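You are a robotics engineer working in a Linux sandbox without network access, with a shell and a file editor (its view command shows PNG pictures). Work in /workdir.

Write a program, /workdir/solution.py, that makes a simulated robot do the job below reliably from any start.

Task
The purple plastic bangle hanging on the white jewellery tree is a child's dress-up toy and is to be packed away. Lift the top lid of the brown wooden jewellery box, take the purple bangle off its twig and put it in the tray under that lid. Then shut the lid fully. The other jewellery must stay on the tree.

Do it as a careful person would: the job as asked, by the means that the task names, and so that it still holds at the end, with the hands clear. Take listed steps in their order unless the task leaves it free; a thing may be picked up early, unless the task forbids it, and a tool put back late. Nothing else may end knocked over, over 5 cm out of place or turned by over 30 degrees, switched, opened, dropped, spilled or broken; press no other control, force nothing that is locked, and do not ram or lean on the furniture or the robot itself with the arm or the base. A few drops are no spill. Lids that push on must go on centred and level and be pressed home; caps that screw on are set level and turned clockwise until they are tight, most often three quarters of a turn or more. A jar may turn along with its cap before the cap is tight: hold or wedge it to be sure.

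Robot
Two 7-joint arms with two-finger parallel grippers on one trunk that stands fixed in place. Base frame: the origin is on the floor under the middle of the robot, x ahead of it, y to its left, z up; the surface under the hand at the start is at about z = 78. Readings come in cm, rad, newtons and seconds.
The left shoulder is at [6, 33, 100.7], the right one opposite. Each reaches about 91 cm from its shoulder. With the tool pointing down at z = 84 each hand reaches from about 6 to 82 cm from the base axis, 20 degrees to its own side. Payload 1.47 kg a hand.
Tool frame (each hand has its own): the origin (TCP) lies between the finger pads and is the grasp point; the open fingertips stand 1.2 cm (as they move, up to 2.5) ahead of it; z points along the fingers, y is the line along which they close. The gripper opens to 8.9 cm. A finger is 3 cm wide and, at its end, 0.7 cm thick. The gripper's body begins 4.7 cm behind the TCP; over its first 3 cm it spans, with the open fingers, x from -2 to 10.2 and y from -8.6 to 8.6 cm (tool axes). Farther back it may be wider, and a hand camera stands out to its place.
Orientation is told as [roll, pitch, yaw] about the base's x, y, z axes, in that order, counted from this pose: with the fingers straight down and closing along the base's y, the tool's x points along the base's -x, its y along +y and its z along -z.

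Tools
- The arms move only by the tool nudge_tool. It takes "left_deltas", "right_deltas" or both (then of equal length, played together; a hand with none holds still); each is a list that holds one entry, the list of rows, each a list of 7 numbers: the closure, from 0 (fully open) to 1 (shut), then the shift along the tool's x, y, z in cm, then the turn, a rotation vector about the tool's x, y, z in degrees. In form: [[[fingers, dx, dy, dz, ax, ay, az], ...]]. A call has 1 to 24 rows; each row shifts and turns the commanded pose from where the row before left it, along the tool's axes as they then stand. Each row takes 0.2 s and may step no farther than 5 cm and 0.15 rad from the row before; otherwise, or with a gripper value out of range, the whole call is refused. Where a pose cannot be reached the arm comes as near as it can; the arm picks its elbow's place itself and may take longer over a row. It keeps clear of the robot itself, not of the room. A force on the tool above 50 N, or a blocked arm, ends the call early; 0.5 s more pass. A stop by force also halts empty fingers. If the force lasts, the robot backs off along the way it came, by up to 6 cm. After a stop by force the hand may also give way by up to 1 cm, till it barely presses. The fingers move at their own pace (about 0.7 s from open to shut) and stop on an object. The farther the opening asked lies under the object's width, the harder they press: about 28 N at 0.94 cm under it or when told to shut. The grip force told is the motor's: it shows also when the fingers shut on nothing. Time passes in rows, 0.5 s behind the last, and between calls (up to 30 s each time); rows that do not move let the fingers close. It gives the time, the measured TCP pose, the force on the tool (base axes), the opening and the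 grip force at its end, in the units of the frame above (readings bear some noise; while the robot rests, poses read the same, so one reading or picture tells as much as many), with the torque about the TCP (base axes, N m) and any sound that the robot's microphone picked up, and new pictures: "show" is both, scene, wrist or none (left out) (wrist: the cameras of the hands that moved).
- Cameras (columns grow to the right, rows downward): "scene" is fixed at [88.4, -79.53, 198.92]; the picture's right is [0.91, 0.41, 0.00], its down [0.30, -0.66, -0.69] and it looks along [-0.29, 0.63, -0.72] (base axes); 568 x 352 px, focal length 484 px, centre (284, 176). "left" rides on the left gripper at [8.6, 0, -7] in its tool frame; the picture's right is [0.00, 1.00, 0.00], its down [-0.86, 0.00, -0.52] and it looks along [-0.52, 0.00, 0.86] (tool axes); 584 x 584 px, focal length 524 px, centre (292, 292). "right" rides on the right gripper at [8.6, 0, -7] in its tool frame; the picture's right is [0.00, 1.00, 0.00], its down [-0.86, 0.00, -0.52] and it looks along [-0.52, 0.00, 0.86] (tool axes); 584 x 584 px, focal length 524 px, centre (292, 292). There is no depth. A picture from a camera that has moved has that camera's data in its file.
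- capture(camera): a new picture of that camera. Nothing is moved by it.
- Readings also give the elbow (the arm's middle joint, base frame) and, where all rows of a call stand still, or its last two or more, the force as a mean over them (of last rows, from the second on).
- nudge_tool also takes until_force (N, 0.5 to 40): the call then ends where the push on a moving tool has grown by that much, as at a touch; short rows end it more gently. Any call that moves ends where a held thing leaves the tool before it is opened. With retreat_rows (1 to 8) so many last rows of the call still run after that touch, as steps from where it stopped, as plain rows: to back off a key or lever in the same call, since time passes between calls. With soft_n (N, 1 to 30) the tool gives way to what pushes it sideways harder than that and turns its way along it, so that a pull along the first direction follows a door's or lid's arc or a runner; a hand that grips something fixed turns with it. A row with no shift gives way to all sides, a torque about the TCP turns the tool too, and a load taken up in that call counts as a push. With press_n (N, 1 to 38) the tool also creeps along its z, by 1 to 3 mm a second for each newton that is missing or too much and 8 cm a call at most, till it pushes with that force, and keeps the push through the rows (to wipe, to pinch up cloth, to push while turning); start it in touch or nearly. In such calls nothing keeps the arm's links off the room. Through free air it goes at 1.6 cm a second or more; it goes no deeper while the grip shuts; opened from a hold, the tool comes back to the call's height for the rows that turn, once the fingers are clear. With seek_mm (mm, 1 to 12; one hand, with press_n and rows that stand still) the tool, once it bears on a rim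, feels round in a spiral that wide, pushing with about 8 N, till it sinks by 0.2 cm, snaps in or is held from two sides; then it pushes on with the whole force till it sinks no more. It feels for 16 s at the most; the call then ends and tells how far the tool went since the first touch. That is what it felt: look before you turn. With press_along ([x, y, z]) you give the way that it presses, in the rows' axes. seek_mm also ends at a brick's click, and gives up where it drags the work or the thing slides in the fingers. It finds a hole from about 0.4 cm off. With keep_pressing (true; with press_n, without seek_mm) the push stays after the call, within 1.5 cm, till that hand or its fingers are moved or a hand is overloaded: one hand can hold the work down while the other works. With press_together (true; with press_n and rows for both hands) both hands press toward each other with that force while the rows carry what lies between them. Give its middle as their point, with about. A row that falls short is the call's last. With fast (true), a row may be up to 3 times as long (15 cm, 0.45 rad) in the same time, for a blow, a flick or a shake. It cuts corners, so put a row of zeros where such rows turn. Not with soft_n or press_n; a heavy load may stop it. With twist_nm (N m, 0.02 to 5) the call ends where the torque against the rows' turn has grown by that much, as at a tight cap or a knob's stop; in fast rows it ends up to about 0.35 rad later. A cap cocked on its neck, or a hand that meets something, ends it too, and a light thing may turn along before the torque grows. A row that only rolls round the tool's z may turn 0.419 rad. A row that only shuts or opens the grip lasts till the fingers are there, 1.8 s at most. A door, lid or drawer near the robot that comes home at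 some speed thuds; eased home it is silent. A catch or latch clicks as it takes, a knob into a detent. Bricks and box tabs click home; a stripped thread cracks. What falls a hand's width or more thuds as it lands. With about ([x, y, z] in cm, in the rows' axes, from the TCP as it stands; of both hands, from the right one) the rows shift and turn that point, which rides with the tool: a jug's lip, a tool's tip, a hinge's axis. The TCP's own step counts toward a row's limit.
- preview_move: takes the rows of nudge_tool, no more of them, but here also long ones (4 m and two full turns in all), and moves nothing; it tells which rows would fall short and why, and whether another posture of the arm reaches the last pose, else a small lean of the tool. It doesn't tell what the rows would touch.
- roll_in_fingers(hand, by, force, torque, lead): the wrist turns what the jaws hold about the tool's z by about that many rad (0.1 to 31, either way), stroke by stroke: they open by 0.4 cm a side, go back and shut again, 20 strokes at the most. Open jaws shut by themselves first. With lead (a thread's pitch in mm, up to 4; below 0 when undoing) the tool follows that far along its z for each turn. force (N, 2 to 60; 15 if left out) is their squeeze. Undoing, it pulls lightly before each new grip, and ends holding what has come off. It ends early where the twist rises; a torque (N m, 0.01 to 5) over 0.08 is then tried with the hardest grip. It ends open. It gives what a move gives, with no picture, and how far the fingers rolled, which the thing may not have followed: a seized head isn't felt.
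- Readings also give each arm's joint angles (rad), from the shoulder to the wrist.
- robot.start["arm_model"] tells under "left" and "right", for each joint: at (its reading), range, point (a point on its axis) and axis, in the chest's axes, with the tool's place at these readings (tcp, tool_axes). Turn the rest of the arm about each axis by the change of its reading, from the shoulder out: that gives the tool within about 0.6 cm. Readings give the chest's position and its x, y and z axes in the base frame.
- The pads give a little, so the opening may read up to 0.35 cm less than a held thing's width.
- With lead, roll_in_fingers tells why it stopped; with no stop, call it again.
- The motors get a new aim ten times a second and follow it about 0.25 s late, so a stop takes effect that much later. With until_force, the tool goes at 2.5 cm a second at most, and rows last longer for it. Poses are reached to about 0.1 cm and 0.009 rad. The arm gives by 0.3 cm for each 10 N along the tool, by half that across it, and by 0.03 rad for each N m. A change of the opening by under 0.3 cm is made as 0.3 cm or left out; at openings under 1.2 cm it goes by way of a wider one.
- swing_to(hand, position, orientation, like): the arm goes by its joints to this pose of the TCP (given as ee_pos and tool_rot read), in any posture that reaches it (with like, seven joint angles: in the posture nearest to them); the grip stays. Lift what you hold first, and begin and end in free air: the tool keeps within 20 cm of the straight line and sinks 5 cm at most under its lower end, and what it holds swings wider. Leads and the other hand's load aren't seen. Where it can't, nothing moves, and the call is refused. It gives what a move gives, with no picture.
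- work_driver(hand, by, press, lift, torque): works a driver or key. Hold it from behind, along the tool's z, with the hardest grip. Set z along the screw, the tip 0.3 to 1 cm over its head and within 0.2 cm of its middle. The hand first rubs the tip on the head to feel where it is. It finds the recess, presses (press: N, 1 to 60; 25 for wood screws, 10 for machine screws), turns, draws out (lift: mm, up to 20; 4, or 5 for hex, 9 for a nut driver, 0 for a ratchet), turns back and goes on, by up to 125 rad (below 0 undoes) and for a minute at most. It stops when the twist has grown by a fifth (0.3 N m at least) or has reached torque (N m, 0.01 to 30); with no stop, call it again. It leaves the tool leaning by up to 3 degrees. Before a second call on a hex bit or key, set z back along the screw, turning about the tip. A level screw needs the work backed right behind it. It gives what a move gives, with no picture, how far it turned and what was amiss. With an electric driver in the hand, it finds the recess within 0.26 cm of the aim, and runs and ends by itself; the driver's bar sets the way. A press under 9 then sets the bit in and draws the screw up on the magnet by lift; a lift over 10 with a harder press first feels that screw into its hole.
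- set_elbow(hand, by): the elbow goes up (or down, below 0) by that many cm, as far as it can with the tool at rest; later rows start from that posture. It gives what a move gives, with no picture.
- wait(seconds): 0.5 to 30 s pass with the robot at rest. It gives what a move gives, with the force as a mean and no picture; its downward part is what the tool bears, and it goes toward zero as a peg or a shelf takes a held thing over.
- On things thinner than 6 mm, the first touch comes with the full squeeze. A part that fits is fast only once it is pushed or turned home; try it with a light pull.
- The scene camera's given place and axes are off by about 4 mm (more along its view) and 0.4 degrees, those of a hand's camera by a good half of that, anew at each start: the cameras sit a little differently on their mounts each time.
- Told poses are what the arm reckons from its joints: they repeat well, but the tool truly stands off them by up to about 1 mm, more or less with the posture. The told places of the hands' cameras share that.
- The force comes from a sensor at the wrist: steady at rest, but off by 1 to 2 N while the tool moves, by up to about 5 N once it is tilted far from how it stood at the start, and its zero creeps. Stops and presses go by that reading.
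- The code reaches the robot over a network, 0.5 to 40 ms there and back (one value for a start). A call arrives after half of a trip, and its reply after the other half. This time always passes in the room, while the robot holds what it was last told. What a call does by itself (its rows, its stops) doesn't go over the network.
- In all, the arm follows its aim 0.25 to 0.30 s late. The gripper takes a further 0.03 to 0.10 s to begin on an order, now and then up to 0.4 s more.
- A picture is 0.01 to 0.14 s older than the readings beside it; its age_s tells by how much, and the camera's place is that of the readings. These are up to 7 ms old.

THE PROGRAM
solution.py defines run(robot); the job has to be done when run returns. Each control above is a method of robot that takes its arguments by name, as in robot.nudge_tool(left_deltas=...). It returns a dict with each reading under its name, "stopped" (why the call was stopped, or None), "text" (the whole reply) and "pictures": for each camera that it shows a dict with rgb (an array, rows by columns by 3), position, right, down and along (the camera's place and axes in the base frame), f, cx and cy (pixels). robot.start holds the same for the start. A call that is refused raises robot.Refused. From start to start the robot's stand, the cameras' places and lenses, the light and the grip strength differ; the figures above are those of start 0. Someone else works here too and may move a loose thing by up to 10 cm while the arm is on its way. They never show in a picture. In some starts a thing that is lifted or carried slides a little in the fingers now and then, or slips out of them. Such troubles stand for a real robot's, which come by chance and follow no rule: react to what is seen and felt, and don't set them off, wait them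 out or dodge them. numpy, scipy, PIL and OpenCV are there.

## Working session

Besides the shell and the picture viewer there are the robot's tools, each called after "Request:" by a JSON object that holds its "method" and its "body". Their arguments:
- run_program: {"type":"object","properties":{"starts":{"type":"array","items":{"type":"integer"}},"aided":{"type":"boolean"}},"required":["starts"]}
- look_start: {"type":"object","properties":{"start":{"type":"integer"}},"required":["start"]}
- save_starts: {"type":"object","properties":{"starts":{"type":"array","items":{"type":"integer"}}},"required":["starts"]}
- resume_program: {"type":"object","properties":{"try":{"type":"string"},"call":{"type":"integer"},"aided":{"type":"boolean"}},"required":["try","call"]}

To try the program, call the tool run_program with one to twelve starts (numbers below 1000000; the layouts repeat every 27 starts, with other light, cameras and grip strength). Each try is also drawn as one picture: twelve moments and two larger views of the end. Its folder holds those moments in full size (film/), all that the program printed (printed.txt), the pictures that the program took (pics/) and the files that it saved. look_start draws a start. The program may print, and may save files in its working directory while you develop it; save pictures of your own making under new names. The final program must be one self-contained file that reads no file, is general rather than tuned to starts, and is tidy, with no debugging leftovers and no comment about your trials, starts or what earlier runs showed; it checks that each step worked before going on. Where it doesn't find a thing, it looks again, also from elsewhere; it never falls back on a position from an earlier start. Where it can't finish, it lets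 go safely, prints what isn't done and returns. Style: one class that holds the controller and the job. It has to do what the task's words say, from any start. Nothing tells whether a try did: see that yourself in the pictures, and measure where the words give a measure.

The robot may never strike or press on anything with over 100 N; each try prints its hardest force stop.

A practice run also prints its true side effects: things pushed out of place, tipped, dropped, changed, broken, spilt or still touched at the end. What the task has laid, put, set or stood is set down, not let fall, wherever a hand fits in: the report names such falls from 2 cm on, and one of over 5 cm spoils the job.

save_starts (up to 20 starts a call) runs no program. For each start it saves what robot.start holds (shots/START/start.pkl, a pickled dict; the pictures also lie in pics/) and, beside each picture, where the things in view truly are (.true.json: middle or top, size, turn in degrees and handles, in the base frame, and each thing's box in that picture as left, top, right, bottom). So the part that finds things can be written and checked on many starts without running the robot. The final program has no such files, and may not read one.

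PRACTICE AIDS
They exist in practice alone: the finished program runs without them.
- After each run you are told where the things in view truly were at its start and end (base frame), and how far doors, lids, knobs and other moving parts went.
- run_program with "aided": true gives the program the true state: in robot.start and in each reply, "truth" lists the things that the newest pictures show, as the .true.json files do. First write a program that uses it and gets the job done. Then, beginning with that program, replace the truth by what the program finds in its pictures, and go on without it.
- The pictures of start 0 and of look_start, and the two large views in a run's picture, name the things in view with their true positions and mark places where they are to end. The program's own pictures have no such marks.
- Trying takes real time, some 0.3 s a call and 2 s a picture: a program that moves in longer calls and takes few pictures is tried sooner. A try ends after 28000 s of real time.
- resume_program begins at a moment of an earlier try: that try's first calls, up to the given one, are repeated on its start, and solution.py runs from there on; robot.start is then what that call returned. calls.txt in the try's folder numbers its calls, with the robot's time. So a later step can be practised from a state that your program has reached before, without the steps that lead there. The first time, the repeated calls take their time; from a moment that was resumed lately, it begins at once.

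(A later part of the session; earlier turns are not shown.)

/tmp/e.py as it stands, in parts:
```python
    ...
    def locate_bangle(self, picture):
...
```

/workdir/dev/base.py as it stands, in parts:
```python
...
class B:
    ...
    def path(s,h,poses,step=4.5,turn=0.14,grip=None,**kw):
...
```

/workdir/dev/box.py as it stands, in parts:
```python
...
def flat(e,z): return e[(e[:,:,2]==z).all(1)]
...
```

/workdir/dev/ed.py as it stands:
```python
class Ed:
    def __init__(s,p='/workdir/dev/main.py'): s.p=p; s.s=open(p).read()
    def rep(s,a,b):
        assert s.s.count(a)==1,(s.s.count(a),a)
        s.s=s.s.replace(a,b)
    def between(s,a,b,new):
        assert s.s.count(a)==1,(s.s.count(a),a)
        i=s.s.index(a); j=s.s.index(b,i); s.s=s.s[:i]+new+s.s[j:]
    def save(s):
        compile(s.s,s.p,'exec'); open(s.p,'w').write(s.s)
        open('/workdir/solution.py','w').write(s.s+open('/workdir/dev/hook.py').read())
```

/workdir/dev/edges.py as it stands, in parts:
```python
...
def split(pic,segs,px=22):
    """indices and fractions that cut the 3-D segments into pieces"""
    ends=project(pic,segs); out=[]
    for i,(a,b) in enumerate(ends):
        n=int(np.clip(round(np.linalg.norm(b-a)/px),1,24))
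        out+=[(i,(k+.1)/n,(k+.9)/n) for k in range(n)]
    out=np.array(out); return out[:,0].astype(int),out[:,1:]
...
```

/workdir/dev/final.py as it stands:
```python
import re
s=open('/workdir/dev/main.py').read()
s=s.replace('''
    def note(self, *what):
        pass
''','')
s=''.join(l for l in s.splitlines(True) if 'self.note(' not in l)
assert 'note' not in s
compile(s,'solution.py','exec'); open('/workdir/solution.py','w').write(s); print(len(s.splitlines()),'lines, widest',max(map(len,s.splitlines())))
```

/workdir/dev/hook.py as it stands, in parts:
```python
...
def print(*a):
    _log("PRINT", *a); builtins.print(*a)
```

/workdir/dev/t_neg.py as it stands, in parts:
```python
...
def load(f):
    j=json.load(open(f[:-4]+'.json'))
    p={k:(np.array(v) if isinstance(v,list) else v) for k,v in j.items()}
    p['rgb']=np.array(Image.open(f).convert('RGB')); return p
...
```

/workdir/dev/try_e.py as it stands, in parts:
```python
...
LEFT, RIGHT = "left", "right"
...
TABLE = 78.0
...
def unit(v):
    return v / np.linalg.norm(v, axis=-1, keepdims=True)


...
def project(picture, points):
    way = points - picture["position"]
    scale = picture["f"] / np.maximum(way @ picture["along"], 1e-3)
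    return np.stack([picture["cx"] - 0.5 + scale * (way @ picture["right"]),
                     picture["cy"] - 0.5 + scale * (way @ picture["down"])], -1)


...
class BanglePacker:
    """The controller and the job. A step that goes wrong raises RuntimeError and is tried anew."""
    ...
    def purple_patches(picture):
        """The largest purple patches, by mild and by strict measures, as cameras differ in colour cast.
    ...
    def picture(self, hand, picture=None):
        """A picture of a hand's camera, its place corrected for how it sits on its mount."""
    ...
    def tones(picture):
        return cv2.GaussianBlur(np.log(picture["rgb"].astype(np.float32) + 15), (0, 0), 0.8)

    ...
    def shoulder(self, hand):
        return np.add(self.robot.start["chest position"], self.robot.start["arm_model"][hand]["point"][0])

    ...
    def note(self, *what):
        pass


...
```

```bash
cd /workdir/dev && cat > /tmp/wb.py <<'E'
import sys; sys.argv=['x','try_e','[]']
sys.path.insert(0,'/workdir/dev')
from t_neg import *
def contrast(p,c,a,red=False):
    t=S.BanglePacker.tones(p); ch=t[...,[0,2]]-t[...,1:2]
    u=S.unit(np.cross(a,[0.1,0.2,1])); v=np.cross(a,u); tt=np.linspace(0,6.3,72)[:,None]
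    line=S.project(p,c+3.5*(np.cos(tt)*u+np.sin(tt)*v))[None]
    w=int(np.clip(np.ptp(line,axis=1).max()/(2 if red else 3),1,150))
    band=cv2.polylines(np.zeros((584,584),np.uint8),np.int32(line),True,1,w)>0
    if band.sum()<1000: return np.full(2,np.nan)
    x=ch[band]; m=x[:,0] if red else x.min(1)
    if red and np.percentile(m,97)-np.median(m)<0.3: return np.full(2,np.nan)
    return np.median(x[m>=np.percentile(m,97 if red else 95)],0)-np.median(x[m<=np.percentile(m,60)],0)
def one(f):
    p=load(f); s=S.BanglePacker(r).locate_bangle(p)
    if s is None: return None
    c=s[0]+(-1.0,-26.4,2.8)
    return f[14:],contrast(p,*s),(contrast(p,c,s[1],True) if s[0][2]>105 and s[0][0]>78 and (c-p['position'])@p['along']>20 else np.full(2,np.nan)),s[0]
if __name__=='__main__':
    F=[f for pat in ('012_*','016_*','017_*','018_*','019_*','020_*','00[6-9]_*','01[01]_*') for f in sorted(glob.glob(f'/workdir/runs/{pat}/pics/*t.png')) if '000_' not in f]
    F=[f for f in F if 'left' in f or int(f.split('/')[-1][:3])>50]
    with Pool(2) as P: res=[x for x in P.map(one,F) if x]
    pickle.dump(res,open('/tmp/wb.pkl','wb'))
E
python3 /tmp/wb.py; cat > /tmp/wb2.py <<'E'
import pickle,numpy as np
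res=pickle.load(open('/tmp/wb.pkl','rb'))
P=np.array([x[1] for x in res]);Rd=np.array([x[2] for x in res]);C=np.array([x[3] for x in res]); L=np.array(['left' in x[0] for x in res])
hang=C[:,2]>105; q=[0,2,50,98,100]
for name,X in (('hang',P[hang&L]),('left other',P[~hang&L]),('right',P[~L]),('red',Rd)):
    print(name,np.isfinite(X[:,0]).sum(),'dB',np.nanpercentile(X[:,1],q).round(2),'dR',np.nanpercentile(X[:,0],q).round(2),'dB-0.4dR',np.nanpercentile(X[:,1]-0.4*X[:,0],q).round(2),'dB-0.3dR',np.nanpercentile(X[:,1]-0.3*X[:,0],q).round(2))
k=P[:,1]-0.3*P[:,0]
for i in np.argsort(k)[:8]: print(res[i][0],P[i].round(2),C[i].round(1))
E
python3 /tmp/wb2.py
```

```text
hang 272 dB [0.2  0.26 0.43 0.56 0.59] dR [0.35 0.42 0.61 0.66 0.67] dB-0.4dR [0.06 0.09 0.18 0.37 0.38] dB-0.3dR [0.09 0.13 0.24 0.42 0.43]
left other 133 dB [0.33 0.33 0.58 0.66 0.68] dR [0.34 0.36 0.55 0.8  0.83] dB-0.4dR [0.05 0.05 0.35 0.46 0.46] dB-0.3dR [0.12 0.13 0.4  0.51 0.52]
right 239 dB [0.23 0.25 0.34 0.5  0.52] dR [0.43 0.5  0.75 0.81 0.83] dB-0.4dR [-0.03 -0.02  0.04  0.28  0.33] dB-0.3dR [0.04 0.05 0.11 0.33 0.37]
red 50 dB [0.01 0.01 0.05 0.12 0.16] dR [0.42 0.43 0.66 0.86 0.93] dB-0.4dR [-0.27 -0.25 -0.21 -0.16 -0.15] dB-0.3dR [-0.17 -0.17 -0.14 -0.11 -0.1 ]
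020_start45/pics/060_right.png [0.71 0.26] [42.7 -9.3 87.9]
016_start1/pics/074_right.png [0.67 0.25] [ 54.3 -16.6  88. ]
012_start29/pics/060_right.png [0.74 0.27] [ 44.1 -14.1  88.4]
011_start5/pics/079_right.png [0.77 0.28] [ 42.9 -14.5  87.8]
019_start2/pics/060_right.png [0.7  0.26] [ 43.1 -14.   87.9]
017_start2/pics/082_right.png [0.69 0.25] [ 43.1 -13.9  87.8]
020_start40/pics/060_right.png [0.61 0.23] [ 48.1 -13.6  87.8]
017_start4/pics/077_right.png [0.65 0.24] [ 57.7 -10.1  87.7]
```

```bash
cd /workdir/dev && cat > /tmp/e.py <<'E'
import sys; sys.path.insert(0,'/workdir/dev')
from ed import Ed
e=Ed('/workdir/dev/try_e.py')
e.between('''    def locate_bangle(self, picture):''','''    @staticmethod
    def fit_ring''','''    def locate_bangle(self, picture):
        best, best_match = None, 0.4
        for patch, alike in self.purple_patches(picture):
            match, centre, axis, line = self.ring_through(picture, patch, alike)
            way = centre - picture["position"]
            mere_streak = np.linalg.norm(way) > 25 and abs(axis @ unit(way)) < 0.2
            in_reach = centre[2] > TABLE - 4 and np.linalg.norm(centre - self.shoulder(LEFT)) < 95
            if match > best_match and in_reach and not mere_streak and self.truly_purple(picture, line):
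                best, best_match = (centre, axis), match
            if best_match > 0.8:
                break
        self.note("ring", best, best_match)
        return best

    def ring_through(self, picture, patch, alike):
        """The match, centre, axis and image of the ring that the patch shows, or of which it is one arc."""
        def fitted(mask):
            # From afar both slants look alike; then the ring more likely lies flat.
            fits = [self.fit_ring(picture, mask, side) for side in (1, -1)]
            return min(fits, key=lambda fit: fit[0] * (1 - 0.4 * fit[3][2] ** 4))[1:]

        ring = fitted(patch)
        if 0.15 < ring[0] < 0.6:
            whole = alike & self.band_along(picture, ring[3], 0.2)
            if (whole & ~patch).sum() >= 40:
                return max(ring, fitted(whole), key=lambda fit: fit[0])
        return ring

    def truly_purple(self, picture, line):
        """Whether the ring is bluer than what lies round it; under a cold light, red looks purple too."""
        tones = self.tones(picture)[self.band_along(picture, line, 0.33)]
        tints = tones[:, ::2] - tones[:, 1:2]
        tints = tints[np.argsort(tints.min(1))]
        redder, bluer = np.median(tints[-len(tints) // 20:], 0) - np.median(tints[:len(tints) // 2 + 1], 0)
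        return bluer > max(0.12, 0.25 * redder)

    @staticmethod
    def band_along(picture, line, share):
        """The pixels along a closed line, in a band as wide as that share of its size."""
        width = int(np.clip(share * np.ptp(line, axis=1).max(), 3, 150))
        return cv2.polylines(np.zeros(picture["rgb"].shape[:2], np.uint8), np.int32(line), True, 1, width) > 0

''')
compile(e.s,'m','exec'); open('/workdir/dev/try_f.py','w').write(e.s)
E
python3 /tmp/e.py; C="[(1,1,1),(1.08,1,0.9),(0.92,1,1.1),(1.04,0.96,1.04)]"; python3 t_neg.py try_f "$C" '016_*' '017_*' '018_*' '020_*' | sed 's/^/neg /'; python3 t_hang.py try_f "$C" '012_*' '014_*' '015_*' '019_*' '020_*'
```

```text
neg try_f 76 false [0 0 0 0] max [0.4 0.4 0.4 0.4]
try_f 33 good [33 29 33 33] rough [0 4 0 0] false [0 0 0 0] none [0 0 0 0] min match [0.69 0.56 0.76 0.78] p10 [0.81 0.76 0.8  0.87]
012_start33/pics/025_left.png [0.47 0.88 1.59 0.78 0.43 0.89 0.47 0.97]
015_start0/pics/025_left.png [0.48 0.84 1.6  0.72 0.32 0.92 1.42 0.88]
019_start2/pics/025_left.png [0.58 0.9  1.85 0.86 0.55 0.87 0.46 0.87]
019_start6/pics/025_left.png [0.4  1.   1.7  0.97 0.46 0.87 0.48 0.88]
```

```bash
cd /workdir/dev && time python3 t_ring3.py "[('main_v4',(1,1,1)),('try_f',(1,1,1)),('try_f',(1.06,1,0.93)),('try_f',(0.94,1,1.07)),('try_f',(1.03,0.97,1.03))]" '013_*' '014_*' '015_*' '016_*' '017_*' '018_*' '019_*' 2>&1 | cut -c1-200
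```

```text
198 in view 150 good [149 149 145 150 148] rough [0 0 0 0 0] false [0 0 0 0 0] max [1.15 1.15 1.18 1.03 1.17] median err [0.2  0.21 0.23 0.2  0.19]
015_start2/pics/057_left True 12 [1.12 0.48 1.12 0.48 1.15 0.47 0.73 0.55  nan 0.4 ]
016_start3/pics/047_left True 12 [0.37 0.86 0.37 0.86  nan 0.4  0.25 0.9  0.24 0.9 ]
017_start2/pics/052_left True 19 [0.36 0.99 0.36 0.99  nan 0.4  0.32 0.97 0.31 0.96]
017_start3/pics/047_left True 47 [0.33 0.94 0.33 0.94  nan 0.4  0.28 1.   0.25 1.  ]
017_start3/pics/102_left True 47 [0.32 0.92 0.32 0.92  nan 0.4  0.23 1.   0.2  1.  ]
real	1m27.188s
user	2m37.157s
sys	0m3.955s
```

```bash
cd /workdir/dev && cat > /tmp/cmp.py <<'E'
import sys; sys.argv=['x','try_e','[]']
sys.path.insert(0,'/workdir/dev')
from t_neg import *
import main_v4,try_f
def one(f):
    p=load(f); a=main_v4.BanglePacker(r).locate_bangle(p); out=[a]
    for c in ((1,1,1),(1.06,1,0.93),(0.94,1,1.07)):
        q=dict(p); q['rgb']=np.clip(p['rgb']*np.array(c),0,255); out.append(try_f.BanglePacker(r).locate_bangle(q))
    return f[14:],out
if __name__=='__main__':
    F=[f for pat in ('012_*','016_*','017_*','018_*','019_*','020_*','01[01]_*') for f in sorted(glob.glob(f'/workdir/runs/{pat}/pics/*right.png')) if int(f.split('/')[-1][:3])>20]
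    with Pool(2) as P: res=P.map(one,F)
    print(len(res),np.sum([[x is not None for x in o] for f,o in res],0))
    n=0
    for f,o in res:
        if (o[0] is None)!=(o[1] is None) or (o[0] is not None and np.linalg.norm(o[0][0]-o[1][0])>0.4):
            n+=1
            if n<14: print(f,[None if x is None else (x[0].round(1).tolist(),round(abs(float(x[1][2])),2)) for x in o[:2]])
    print(n)
E
time python3 /tmp/cmp.py
```

```text
427 [266 266 266 269]
011_start5/pics/060_right.png [([41.4, 17.0, 93.8], 0.01), ([42.4, 12.5, 95.9], 0.23)]
1
real	1m28.146s
user	2m41.494s
sys	0m5.843s
```

```bash
cd /workdir && cp dev/try_f.py dev/main.py && python3 dev/final.py && cp solution.py dev/final_v2.py && md5sum solution.py && sed -n '/def see_bangle/,/def fit_ring/p' solution.py
```

```text
923 lines, widest 118
f312aba840b7deb8bcd5415940d6fad1  solution.py
    def see_bangle(self, hand):
        """The bangle's centre and axis from a new picture, or None."""
        return self.locate_bangle(self.picture(hand))

    @staticmethod
    def purple_patches(picture):
        """The largest purple patches, by mild and by strict measures, as cameras differ in colour cast.

        Yields each patch together with all the pixels that are as purple.
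        """
        colour = cv2.GaussianBlur(picture["rgb"].astype(np.float32), (0, 0), 1.0)
        purple = (np.minimum(colour[..., 0], colour[..., 2]) - colour[..., 1]) / (colour.max(2) + 25)
        # A thin ring takes on some of the brown behind it.
        purple -= 0.4 * np.minimum(cv2.morphologyEx(purple, cv2.MORPH_OPEN, np.ones((7, 7))), 0)
        for level, bridge in ((0.06, 9), (0.12, 9), (0.18, 3)):
            joined = cv2.dilate(np.uint8(purple > level), np.ones((bridge, bridge)))
            _, labels, stats, _ = cv2.connectedComponentsWithStats(joined)
            for label in 1 + np.argsort(-stats[1:, cv2.CC_STAT_AREA])[:4]:
                blob = labels == label
                alike = purple > max(level - 0.01, 0.45 * np.percentile(purple[blob & (purple > level)], 80))
                if max(stats[label, 2:4]) >= 45 and (blob & alike).sum() >= 80:
                    yield blob & alike, alike

    def locate_bangle(self, picture):
        best, best_match = None, 0.4
        for patch, alike in self.purple_patches(picture):
            match, centre, axis, line = self.ring_through(picture, patch, alike)
            way = centre - picture["position"]
            mere_streak = np.linalg.norm(way) > 25 and abs(axis @ unit(way)) < 0.2
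            in_reach = centre[2] > TABLE - 4 and np.linalg.norm(centre - self.shoulder(LEFT)) < 95
            if match > best_match and in_reach and not mere_streak and self.truly_purple(picture, line):
                best, best_match = (centre, axis), match
            if best_match > 0.8:
                break
        return best

    def ring_through(self, picture, patch, alike):
        """The match, centre, axis and image of the ring that the patch shows, or of which it is one arc."""
        def fitted(mask):
            # From afar both slants look alike; then the ring more likely lies flat.
            fits = [self.fit_ring(picture, mask, side) for side in (1, -1)]
            return min(fits, key=lambda fit: fit[0] * (1 - 0.4 * fit[3][2] ** 4))[1:]

        ring = fitted(patch)
        if 0.15 < ring[0] < 0.6:
            whole = alike & self.band_along(picture, ring[3], 0.2)
            if (whole & ~patch).sum() >= 40:
                return max(ring, fitted(whole), key=lambda fit: fit[0])
        return ring

    def truly_purple(self, picture, line):
        """Whether the ring is bluer than what lies round it; under a cold light, red looks purple too."""
        tones = self.tones(picture)[self.band_along(picture, line, 0.33)]
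        tints = tones[:, ::2] - tones[:, 1:2]
        tints = tints[np.argsort(tints.min(1))]
        redder, bluer = np.median(tints[-len(tints) // 20:], 0) - np.median(tints[:len(tints) // 2 + 1], 0)
        return bluer > max(0.12, 0.25 * redder)

    @staticmethod
    def band_along(picture, line, share):
        """The pixels along a closed line, in a band as wide as that share of its size."""
        width = int(np.clip(share * np.ptp(line, axis=1).max(), 3, 150))
        return cv2.polylines(np.zeros(picture["rgb"].shape[:2], np.uint8), np.int32(line), True, 1, width) > 0

    @staticmethod
    def fit_ring(picture, mask, side):
```

Request:
{"method": "run_program", "body": {"starts": [52,53,54,55,56,57,58,59,60,61,62,63]}}

```text
start 52: the program ran to its end; ended at 119 s after 59 calls; force stops 0; side effects: none; picture: runs/021_start52/film.png
truly, at the start (base frame, cm): jewellery box lid middle [44.0, -14.0, 90.9], turned to -0.0 degrees (shut 0.0, open 98.0); purple bangle middle [82.4, 11.7, 109.0], turned -113.0 degrees; top tray of the jewellery box top [44.0, -14.0, 87.4], turned -90.0 degrees; upper drawer of the jewellery box middle [42.0, -14.0, 84.1], slid to 0.0 (shut 0.0, open 10.0); jewellery box middle [44.0, -14.0, 84.2], turned -90.0 degrees
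truly, at the end (base frame, cm): jewellery box lid middle [43.8, -14.0, 90.9], turned to -0.0 degrees (shut 0.0, open 98.0); purple bangle middle [43.0, -13.9, 88.0], turned 89.0 degrees; top tray of the jewellery box top [43.8, -14.0, 87.4], turned -91.0 degrees; upper drawer of the jewellery box middle [41.8, -14.0, 84.1], slid to 0.0 (shut 0.0, open 10.0); jewellery box middle [43.8, -14.0, 84.2], turned -91.0 degrees; lower drawer of the jewellery box middle [41.8, -14.0, 79.9], slid to 0.0 (shut 0.0, open 10.0); twig offcut middle [56.5, 24.4, 78.2], turned -82.0 degrees; twig offcut middle [60.9, 33.6, 78.2], turned -60.0 degrees; twig offcut middle [65.8, 27.4, 78.4], turned -140.0 degrees; pencil middle [60.0, 10.0, 78.4], turned -82.0 degrees
truly, parts that move: jewellery box lid turns from 0 (shut) to 98 (open) degrees: -0 at the start, -0 to 98 on the way, -0 at the end; upper drawer of the jewellery box slides from 0 (shut) to 100 (open) mm: 0 at the start, 0 to 0 on the way, 0 at the end; lower drawer of the jewellery box slides from 0 (shut) to 100 (open) mm: 0 at the start, 0 to 0 on the way, 0 at the end
Done: the bangle lies in the tray and the lid is shut.

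start 53: the program ran to its end; ended at 120 s after 59 calls; force stops 0; side effects: none; picture: runs/021_start53/film.png
truly, at the start (base frame, cm): jewellery box lid middle [44.0, -14.0, 90.9], turned to -0.0 degrees (shut 0.0, open 98.0); purple bangle middle [82.4, 11.7, 109.0], turned -113.0 degrees; top tray of the jewellery box top [44.0, -14.0, 87.4], turned -90.0 degrees; upper drawer of the jewellery box middle [42.0, -14.0, 84.1], slid to 0.0 (shut 0.0, open 10.0)
truly, at the end (base frame, cm): jewellery box lid middle [44.0, -13.9, 90.9], turned to -0.0 degrees (shut 0.0, open 98.0); purple bangle middle [43.1, -14.1, 88.0], turned 90.0 degrees; top tray of the jewellery box top [44.1, -13.9, 87.4], turned -90.0 degrees; upper drawer of the jewellery box middle [42.1, -13.9, 84.1], slid to 0.0 (shut 0.0, open 10.0); jewellery box middle [44.1, -13.9, 84.2], turned -90.0 degrees; lower drawer of the jewellery box middle [42.1, -13.9, 79.9], slid to 0.0 (shut 0.0, open 10.0); twig offcut middle [56.5, 24.4, 78.2], turned -82.0 degrees; twig offcut middle [60.9, 33.6, 78.2], turned -60.0 degrees; twig offcut middle [65.8, 27.4, 78.4], turned -140.0 degrees; pencil middle [60.0, 10.0, 78.4], turned -82.0 degrees
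truly, parts that move: jewellery box lid turns from 0 (shut) to 98 (open) degrees: -0 at the start, -0 to 98 on the way, -0 at the end; upper drawer of the jewellery box slides from 0 (shut) to 100 (open) mm: 0 at the start, 0 to 0 on the way, 0 at the end; lower drawer of the jewellery box slides from 0 (shut) to 100 (open) mm: 0 at the start, 0 to 0 on the way, 0 at the end
Done: the bangle lies in the tray and the lid is shut.

start 54: the program ran to its end; ended at 118 s after 59 calls; force stops 0; side effects: none; picture: runs/021_start54/film.png
truly, at the start (base frame, cm): jewellery box lid middle [44.0, -9.0, 90.9], turned to -0.0 degrees (shut 0.0, open 98.0); purple bangle middle [82.4, 16.7, 109.0], turned -113.0 degrees; top tray of the jewellery box top [44.0, -9.0, 87.4], turned -90.0 degrees; upper drawer of the jewellery box middle [42.0, -9.0, 84.1], slid to 0.0 (shut 0.0, open 10.0); jewellery box middle [44.0, -9.0, 84.2], turned -90.0 degrees; lower drawer of the jewellery box middle [42.0, -9.0, 79.9], slid to 0.0 (shut 0.0, open 10.0)
truly, at the end (base frame, cm): jewellery box lid middle [43.7, -9.1, 90.9], turned to -0.0 degrees (shut 0.0, open 98.0); purple bangle middle [42.9, -9.1, 88.0], turned 90.0 degrees; top tray of the jewellery box top [43.8, -9.1, 87.4], turned -90.0 degrees; upper drawer of the jewellery box middle [41.8, -9.1, 84.1], slid to 0.0 (shut 0.0, open 10.0); jewellery box middle [43.8, -9.1, 84.2], turned -90.0 degrees; lower drawer of the jewellery box middle [41.8, -9.1, 79.9], slid to 0.0 (shut 0.0, open 10.0); twig offcut middle [56.5, 29.4, 78.2], turned -82.0 degrees; pencil middle [60.0, 15.0, 78.4], turned -82.0 degrees; twig offcut middle [60.9, 38.6, 78.2], turned -60.0 degrees; twig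 offcut middle [65.8, 32.4, 78.4], turned -140.0 degrees
truly, parts that move: jewellery box lid turns from 0 (shut) to 98 (open) degrees: -0 at the start, -0 to 98 on the way, -0 at the end; upper drawer of the jewellery box slides from 0 (shut) to 100 (open) mm: 0 at the start, 0 to 0 on the way, 0 at the end; lower drawer of the jewellery box slides from 0 (shut) to 100 (open) mm: 0 at the start, 0 to 0 on the way, 0 at the end
Done: the bangle lies in the tray and the lid is shut.

start 55: the program ran to its end; ended at 121 s after 59 calls; force stops 0; side effects: none; picture: runs/021_start55/film.png
truly, at the start (base frame, cm): jewellery box lid middle [49.0, -14.0, 90.9], turned to -0.0 degrees (shut 0.0, open 98.0); purple bangle middle [87.4, 11.7, 109.0], turned -113.0 degrees; top tray of the jewellery box top [49.0, -14.0, 87.4], turned -90.0 degrees
truly, at the end (base frame, cm): jewellery box lid middle [48.8, -13.9, 90.9], turned to -0.0 degrees (shut 0.0, open 98.0); purple bangle middle [48.1, -13.8, 88.0], turned 89.0 degrees; top tray of the jewellery box top [48.9, -13.9, 87.4], turned -90.0 degrees; upper drawer of the jewellery box middle [46.9, -13.8, 84.1], slid to 0.0 (shut 0.0, open 10.0); jewellery box middle [48.9, -13.9, 84.2], turned -90.0 degrees; lower drawer of the jewellery box middle [46.9, -13.8, 79.9], slid to 0.0 (shut 0.0, open 10.0); twig offcut middle [61.5, 24.4, 78.2], turned -82.0 degrees; twig offcut middle [65.9, 33.6, 78.2], turned -60.0 degrees; pencil middle [65.0, 10.0, 78.4], turned -82.0 degrees; twig offcut middle [70.8, 27.4, 78.4], turned -140.0 degrees
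truly, parts that move: jewellery box lid turns from 0 (shut) to 98 (open) degrees: -0 at the start, -0 to 98 on the way, -0 at the end; upper drawer of the jewellery box slides from 0 (shut) to 100 (open) mm: 0 at the start, 0 to 0 on the way, 0 at the end; lower drawer of the jewellery box slides from 0 (shut) to 100 (open) mm: 0 at the start, 0 to 0 on the way, 0 at the end
Done: the bangle lies in the tray and the lid is shut.

start 56: the program ran to its end; ended at 120 s after 59 calls; force stops 0; side effects: none; picture: runs/021_start56/film.png
truly, at the start (base frame, cm): jewellery box lid middle [44.0, -14.0, 90.9], turned to -0.0 degrees (shut 0.0, open 98.0); purple bangle middle [82.4, 11.7, 109.0], turned -113.0 degrees; top tray of the jewellery box top [44.0, -14.0, 87.4], turned -90.0 degrees; upper drawer of the jewellery box middle [42.0, -14.0, 84.1], slid to 0.0 (shut 0.0, open 10.0); jewellery box middle [44.0, -14.0, 84.2], turned -90.0 degrees; lower drawer of the jewellery box middle [42.0, -14.0, 79.9], slid to 0.0 (shut 0.0, open 10.0)
truly, at the end (base frame, cm): jewellery box lid middle [43.8, -13.9, 90.9], turned to -0.0 degrees (shut 0.0, open 98.0); purple bangle middle [43.0, -13.6, 88.0], turned 89.0 degrees; top tray of the jewellery box top [43.8, -13.9, 87.4], turned -91.0 degrees; upper drawer of the jewellery box middle [41.9, -13.8, 84.1], slid to 0.0 (shut 0.0, open 10.0); jewellery box middle [43.8, -13.9, 84.2], turned -91.0 degrees; lower drawer of the jewellery box middle [41.9, -13.8, 79.9], slid to 0.0 (shut 0.0, open 10.0); twig offcut middle [56.5, 24.4, 78.2], turned -82.0 degrees; twig offcut middle [60.9, 33.6, 78.2], turned -60.0 degrees; twig offcut middle [65.8, 27.4, 78.4], turned -140.0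 degrees; pencil middle [60.0, 10.0, 78.4], turned -82.0 degrees
truly, parts that move: jewellery box lid turns from 0 (shut) to 98 (open) degrees: -0 at the start, -0 to 98 on the way, -0 at the end; upper drawer of the jewellery box slides from 0 (shut) to 100 (open) mm: 0 at the start, 0 to 0 on the way, 0 at the end; lower drawer of the jewellery box slides from 0 (shut) to 100 (open) mm: 0 at the start, 0 to 0 on the way, 0 at the end
Done: the bangle lies in the tray and the lid is shut.

start 57: the program ran to its end; ended at 116 s after 59 calls; force stops 0; side effects: none; picture: runs/021_start57/film.png
truly, at the start (base frame, cm): jewellery box lid middle [44.0, -9.0, 90.9], turned to -0.0 degrees (shut 0.0, open 98.0); purple bangle middle [82.4, 16.7, 109.0], turned -113.0 degrees; top tray of the jewellery box top [44.0, -9.0, 87.4], turned -90.0 degrees; upper drawer of the jewellery box middle [42.0, -9.0, 84.1], slid to 0.0 (shut 0.0, open 10.0); jewellery box middle [44.0, -9.0, 84.2], turned -90.0 degrees
truly, at the end (base frame, cm): jewellery box lid middle [43.9, -8.6, 90.9], turned to -0.0 degrees (shut 0.0, open 98.0); purple bangle middle [43.0, -8.5, 88.0], turned 90.0 degrees; top tray of the jewellery box top [43.9, -8.6, 87.4], turned -90.0 degrees; upper drawer of the jewellery box middle [41.9, -8.6, 84.1], slid to 0.0 (shut 0.0, open 10.0); jewellery box middle [43.9, -8.6, 84.2], turned -90.0 degrees; lower drawer of the jewellery box middle [41.9, -8.6, 79.9], slid to 0.0 (shut 0.0, open 10.0); twig offcut middle [56.5, 29.4, 78.2], turned -82.0 degrees; pencil middle [60.0, 15.0, 78.4], turned -82.0 degrees; twig offcut middle [60.9, 38.6, 78.2], turned -60.0 degrees; twig offcut middle [65.8, 32.4, 78.4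], turned -140.0 degrees
truly, parts that move: jewellery box lid turns from 0 (shut) to 98 (open) degrees: -0 at the start, -0 to 98 on the way, -0 at the end; upper drawer of the jewellery box slides from 0 (shut) to 100 (open) mm: 0 at the start, 0 to 0 on the way, 0 at the end; lower drawer of the jewellery box slides from 0 (shut) to 100 (open) mm: 0 at the start, 0 to 0 on the way, 0 at the end
Done: the bangle lies in the tray and the lid is shut.

start 58: the program ran to its end; ended at 120 s after 59 calls; force stops 0; side effects: none; picture: runs/021_start58/film.png
truly, at the start (base frame, cm): jewellery box lid middle [49.0, -14.0, 90.9], turned to -0.0 degrees (shut 0.0, open 98.0); purple bangle middle [87.4, 11.7, 109.0], turned -113.0 degrees; top tray of the jewellery box top [49.0, -14.0, 87.4], turned -90.0 degrees; upper drawer of the jewellery box middle [47.0, -14.0, 84.1], slid to 0.0 (shut 0.0, open 10.0); jewellery box middle [49.0, -14.0, 84.2], turned -90.0 degrees
truly, at the end (base frame, cm): jewellery box lid middle [48.8, -13.9, 90.9], turned to -0.0 degrees (shut 0.0, open 98.0); purple bangle middle [47.9, -13.9, 88.0], turned 89.0 degrees; top tray of the jewellery box top [48.9, -13.9, 87.4], turned -90.0 degrees; upper drawer of the jewellery box middle [46.9, -13.8, 84.1], slid to 0.0 (shut 0.0, open 10.0); jewellery box middle [48.9, -13.9, 84.2], turned -90.0 degrees; lower drawer of the jewellery box middle [46.9, -13.8, 79.9], slid to 0.0 (shut 0.0, open 10.0); twig offcut middle [61.5, 24.4, 78.2], turned -82.0 degrees; twig offcut middle [65.9, 33.6, 78.2], turned -60.0 degrees; pencil middle [65.0, 10.0, 78.4], turned -82.0 degrees; twig offcut middle [70.8, 27.4, 78.4], turned -140.0 degrees
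truly, parts that move: jewellery box lid turns from 0 (shut) to 98 (open) degrees: -0 at the start, -0 to 98 on the way, -0 at the end; upper drawer of the jewellery box slides from 0 (shut) to 100 (open) mm: 0 at the start, 0 to 0 on the way, 0 at the end; lower drawer of the jewellery box slides from 0 (shut) to 100 (open) mm: 0 at the start, 0 to 0 on the way, 0 at the end
Done: the bangle lies in the tray and the lid is shut.

start 59: the program ran to its end; ended at 117 s after 59 calls; force stops 0; side effects: none; picture: runs/021_start59/film.png
truly, at the start (base frame, cm): jewellery box lid middle [44.0, -14.0, 90.9], turned to -0.0 degrees (shut 0.0, open 98.0); purple bangle middle [82.4, 11.7, 109.0], turned -113.0 degrees; top tray of the jewellery box top [44.0, -14.0, 87.4], turned -90.0 degrees; upper drawer of the jewellery box middle [42.0, -14.0, 84.1], slid to 0.0 (shut 0.0, open 10.0); jewellery box middle [44.0, -14.0, 84.2], turned -90.0 degrees
truly, at the end (base frame, cm): jewellery box lid middle [43.7, -14.0, 90.9], turned to -0.0 degrees (shut 0.0, open 98.0); purple bangle middle [43.1, -14.0, 88.0], turned 91.0 degrees; top tray of the jewellery box top [43.7, -14.0, 87.4], turned -89.0 degrees; upper drawer of the jewellery box middle [41.7, -14.0, 84.1], slid to 0.0 (shut 0.0, open 10.0); jewellery box middle [43.7, -14.0, 84.2], turned -89.0 degrees; lower drawer of the jewellery box middle [41.7, -14.0, 79.9], slid to 0.0 (shut 0.0, open 10.0); twig offcut middle [56.5, 24.4, 78.2], turned -82.0 degrees; twig offcut middle [60.9, 33.6, 78.2], turned -60.0 degrees; twig offcut middle [65.8, 27.4, 78.4], turned -140.0 degrees; pencil middle [60.0, 10.0, 78.4], turned -82.0 degrees
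truly, parts that move: jewellery box lid turns from 0 (shut) to 98 (open) degrees: -0 at the start, -0 to 98 on the way, -0 at the end; upper drawer of the jewellery box slides from 0 (shut) to 100 (open) mm: 0 at the start, 0 to 0 on the way, 0 at the end; lower drawer of the jewellery box slides from 0 (shut) to 100 (open) mm: 0 at the start, 0 to 0 on the way, 0 at the end
Done: the bangle lies in the tray and the lid is shut.

start 60: the program ran to its end; ended at 119 s after 59 calls; force stops 0; side effects: none; picture: runs/021_start60/film.png
truly, at the start (base frame, cm): jewellery box lid middle [44.0, -9.0, 90.9], turned to -0.0 degrees (shut 0.0, open 98.0); purple bangle middle [82.4, 16.7, 109.0], turned -113.0 degrees; top tray of the jewellery box top [44.0, -9.0, 87.4], turned -90.0 degrees; upper drawer of the jewellery box middle [42.0, -9.0, 84.1], slid to 0.0 (shut 0.0, open 10.0); jewellery box middle [44.0, -9.0, 84.2], turned -90.0 degrees
truly, at the end (base frame, cm): jewellery box lid middle [43.8, -9.4, 90.9], turned to -0.0 degrees (shut 0.0, open 98.0); purple bangle middle [43.0, -9.5, 88.0], turned 91.0 degrees; top tray of the jewellery box top [43.9, -9.4, 87.4], turned -90.0 degrees; upper drawer of the jewellery box middle [41.9, -9.4, 84.1], slid to 0.0 (shut 0.0, open 10.0); jewellery box middle [43.9, -9.4, 84.2], turned -90.0 degrees; lower drawer of the jewellery box middle [41.9, -9.4, 79.9], slid to 0.0 (shut 0.0, open 10.0); twig offcut middle [56.5, 29.4, 78.2], turned -82.0 degrees; pencil middle [60.0, 15.0, 78.4], turned -82.0 degrees; twig offcut middle [60.9, 38.6, 78.2], turned -60.0 degrees; twig offcut middle [65.8, 32.4, 78.4], turned -140.0 degrees
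truly, parts that move: jewellery box lid turns from 0 (shut) to 98 (open) degrees: -0 at the start, -0 to 98 on the way, -0 at the end; upper drawer of the jewellery box slides from 0 (shut) to 100 (open) mm: 0 at the start, 0 to 0 on the way, 0 at the end; lower drawer of the jewellery box slides from 0 (shut) to 100 (open) mm: 0 at the start, 0 to 0 on the way, 0 at the end
Done: the bangle lies in the tray and the lid is shut.

start 61: the program ran to its end; ended at 119 s after 59 calls; force stops 0; side effects: none; picture: runs/021_start61/film.png
truly, at the start (base frame, cm): jewellery box lid middle [49.0, -14.0, 90.9], turned to -0.0 degrees (shut 0.0, open 98.0); purple bangle middle [87.4, 11.7, 109.0], turned -113.0 degrees; top tray of the jewellery box top [49.0, -14.0, 87.4], turned -90.0 degrees; upper drawer of the jewellery box middle [47.0, -14.0, 84.1], slid to 0.0 (shut 0.0, open 10.0)
truly, at the end (base frame, cm): jewellery box lid middle [49.2, -14.0, 90.9], turned to -0.0 degrees (shut 0.0, open 98.0); purple bangle middle [48.5, -14.1, 88.0], turned 89.0 degrees; top tray of the jewellery box top [49.2, -14.0, 87.4], turned -91.0 degrees; upper drawer of the jewellery box middle [47.3, -13.9, 84.1], slid to 0.0 (shut 0.0, open 10.0); jewellery box middle [49.2, -14.0, 84.2], turned -91.0 degrees; lower drawer of the jewellery box middle [47.3, -13.9, 79.9], slid to 0.0 (shut 0.0, open 10.0); twig offcut middle [61.5, 24.4, 78.2], turned -82.0 degrees; twig offcut middle [65.9, 33.6, 78.2], turned -60.0 degrees; pencil middle [65.0, 10.0, 78.4], turned -82.0 degrees; twig offcut middle [70.8, 27.4, 78.4], turned -140.0 degrees
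truly, parts that move: jewellery box lid turns from 0 (shut) to 98 (open) degrees: -0 at the start, -0 to 98 on the way, -0 at the end; upper drawer of the jewellery box slides from 0 (shut) to 100 (open) mm: 0 at the start, 0 to 0 on the way, 0 at the end; lower drawer of the jewellery box slides from 0 (shut) to 100 (open) mm: 0 at the start, 0 to 0 on the way, 0 at the end
Done: the bangle lies in the tray and the lid is shut.

start 62: the program ran to its end; ended at 117 s after 59 calls; force stops 0; side effects: none; picture: runs/021_start62/film.png
truly, at the start (base frame, cm): jewellery box lid middle [44.0, -14.0, 90.9], turned to -0.0 degrees (shut 0.0, open 98.0); purple bangle middle [82.4, 11.7, 109.0], turned -113.0 degrees; top tray of the jewellery box top [44.0, -14.0, 87.4], turned -90.0 degrees; upper drawer of the jewellery box middle [42.0, -14.0, 84.1], slid to 0.0 (shut 0.0, open 10.0); jewellery box middle [44.0, -14.0, 84.2], turned -90.0 degrees
truly, at the end (base frame, cm): jewellery box lid middle [43.9, -14.1, 90.9], turned to -0.0 degrees (shut 0.0, open 98.0); purple bangle middle [43.2, -14.3, 88.0], turned 90.0 degrees; top tray of the jewellery box top [43.9, -14.1, 87.4], turned -90.0 degrees; upper drawer of the jewellery box middle [42.0, -14.1, 84.1], slid to 0.0 (shut 0.0, open 10.0); jewellery box middle [43.9, -14.1, 84.2], turned -90.0 degrees; lower drawer of the jewellery box middle [42.0, -14.1, 79.9], slid to 0.0 (shut 0.0, open 10.0); twig offcut middle [56.5, 24.4, 78.2], turned -82.0 degrees; twig offcut middle [60.9, 33.6, 78.2], turned -60.0 degrees; twig offcut middle [65.8, 27.4, 78.4], turned -140.0 degrees; pencil middle [60.0, 10.0, 78.4], turned -82.0 degrees
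truly, parts that move: jewellery box lid turns from 0 (shut) to 98 (open) degrees: -0 at the start, -0 to 98 on the way, -0 at the end; upper drawer of the jewellery box slides from 0 (shut) to 100 (open) mm: 0 at the start, 0 to 0 on the way, 0 at the end; lower drawer of the jewellery box slides from 0 (shut) to 100 (open) mm: 0 at the start, 0 to 0 on the way, 0 at the end
Done: the bangle lies in the tray and the lid is shut.

start 63: the program ran to its end; ended at 119 s after 59 calls; force stops 0; side effects: none; picture: runs/021_start63/film.png
truly, at the start (base frame, cm): jewellery box lid middle [44.0, -9.0, 90.9], turned to -0.0 degrees (shut 0.0, open 98.0); purple bangle middle [82.4, 16.7, 109.0], turned -113.0 degrees; top tray of the jewellery box top [44.0, -9.0, 87.4], turned -90.0 degrees; upper drawer of the jewellery box middle [42.0, -9.0, 84.1], slid to 0.0 (shut 0.0, open 10.0); jewellery box middle [44.0, -9.0, 84.2], turned -90.0 degrees; lower drawer of the jewellery box middle [42.0, -9.0, 79.9], slid to 0.0 (shut 0.0, open 10.0)
truly, at the end (base frame, cm): jewellery box lid middle [43.8, -9.0, 90.9], turned to -0.0 degrees (shut 0.0, open 98.0); purple bangle middle [43.0, -9.2, 88.0], turned 89.0 degrees; top tray of the jewellery box top [43.8, -9.0, 87.4], turned -90.0 degrees; upper drawer of the jewellery box middle [41.8, -9.0, 84.1], slid to 0.0 (shut 0.0, open 10.0); jewellery box middle [43.8, -9.0, 84.2], turned -90.0 degrees; lower drawer of the jewellery box middle [41.8, -9.0, 79.9], slid to 0.0 (shut 0.0, open 10.0); twig offcut middle [56.5, 29.4, 78.2], turned -82.0 degrees; pencil middle [60.0, 15.0, 78.4], turned -82.0 degrees; twig offcut middle [60.9, 38.6, 78.2], turned -60.0 degrees; twig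 offcut middle [65.8, 32.4, 78.4], turned -140.0 degrees
truly, parts that move: jewellery box lid turns from 0 (shut) to 98 (open) degrees: -0 at the start, -0 to 98 on the way, -0 at the end; upper drawer of the jewellery box slides from 0 (shut) to 100 (open) mm: 0 at the start, 0 to 0 on the way, 0 at the end; lower drawer of the jewellery box slides from 0 (shut) to 100 (open) mm: 0 at the start, 0 to 0 on the way, 0 at the end
Done: the bangle lies in the tray and the lid is shut.
```

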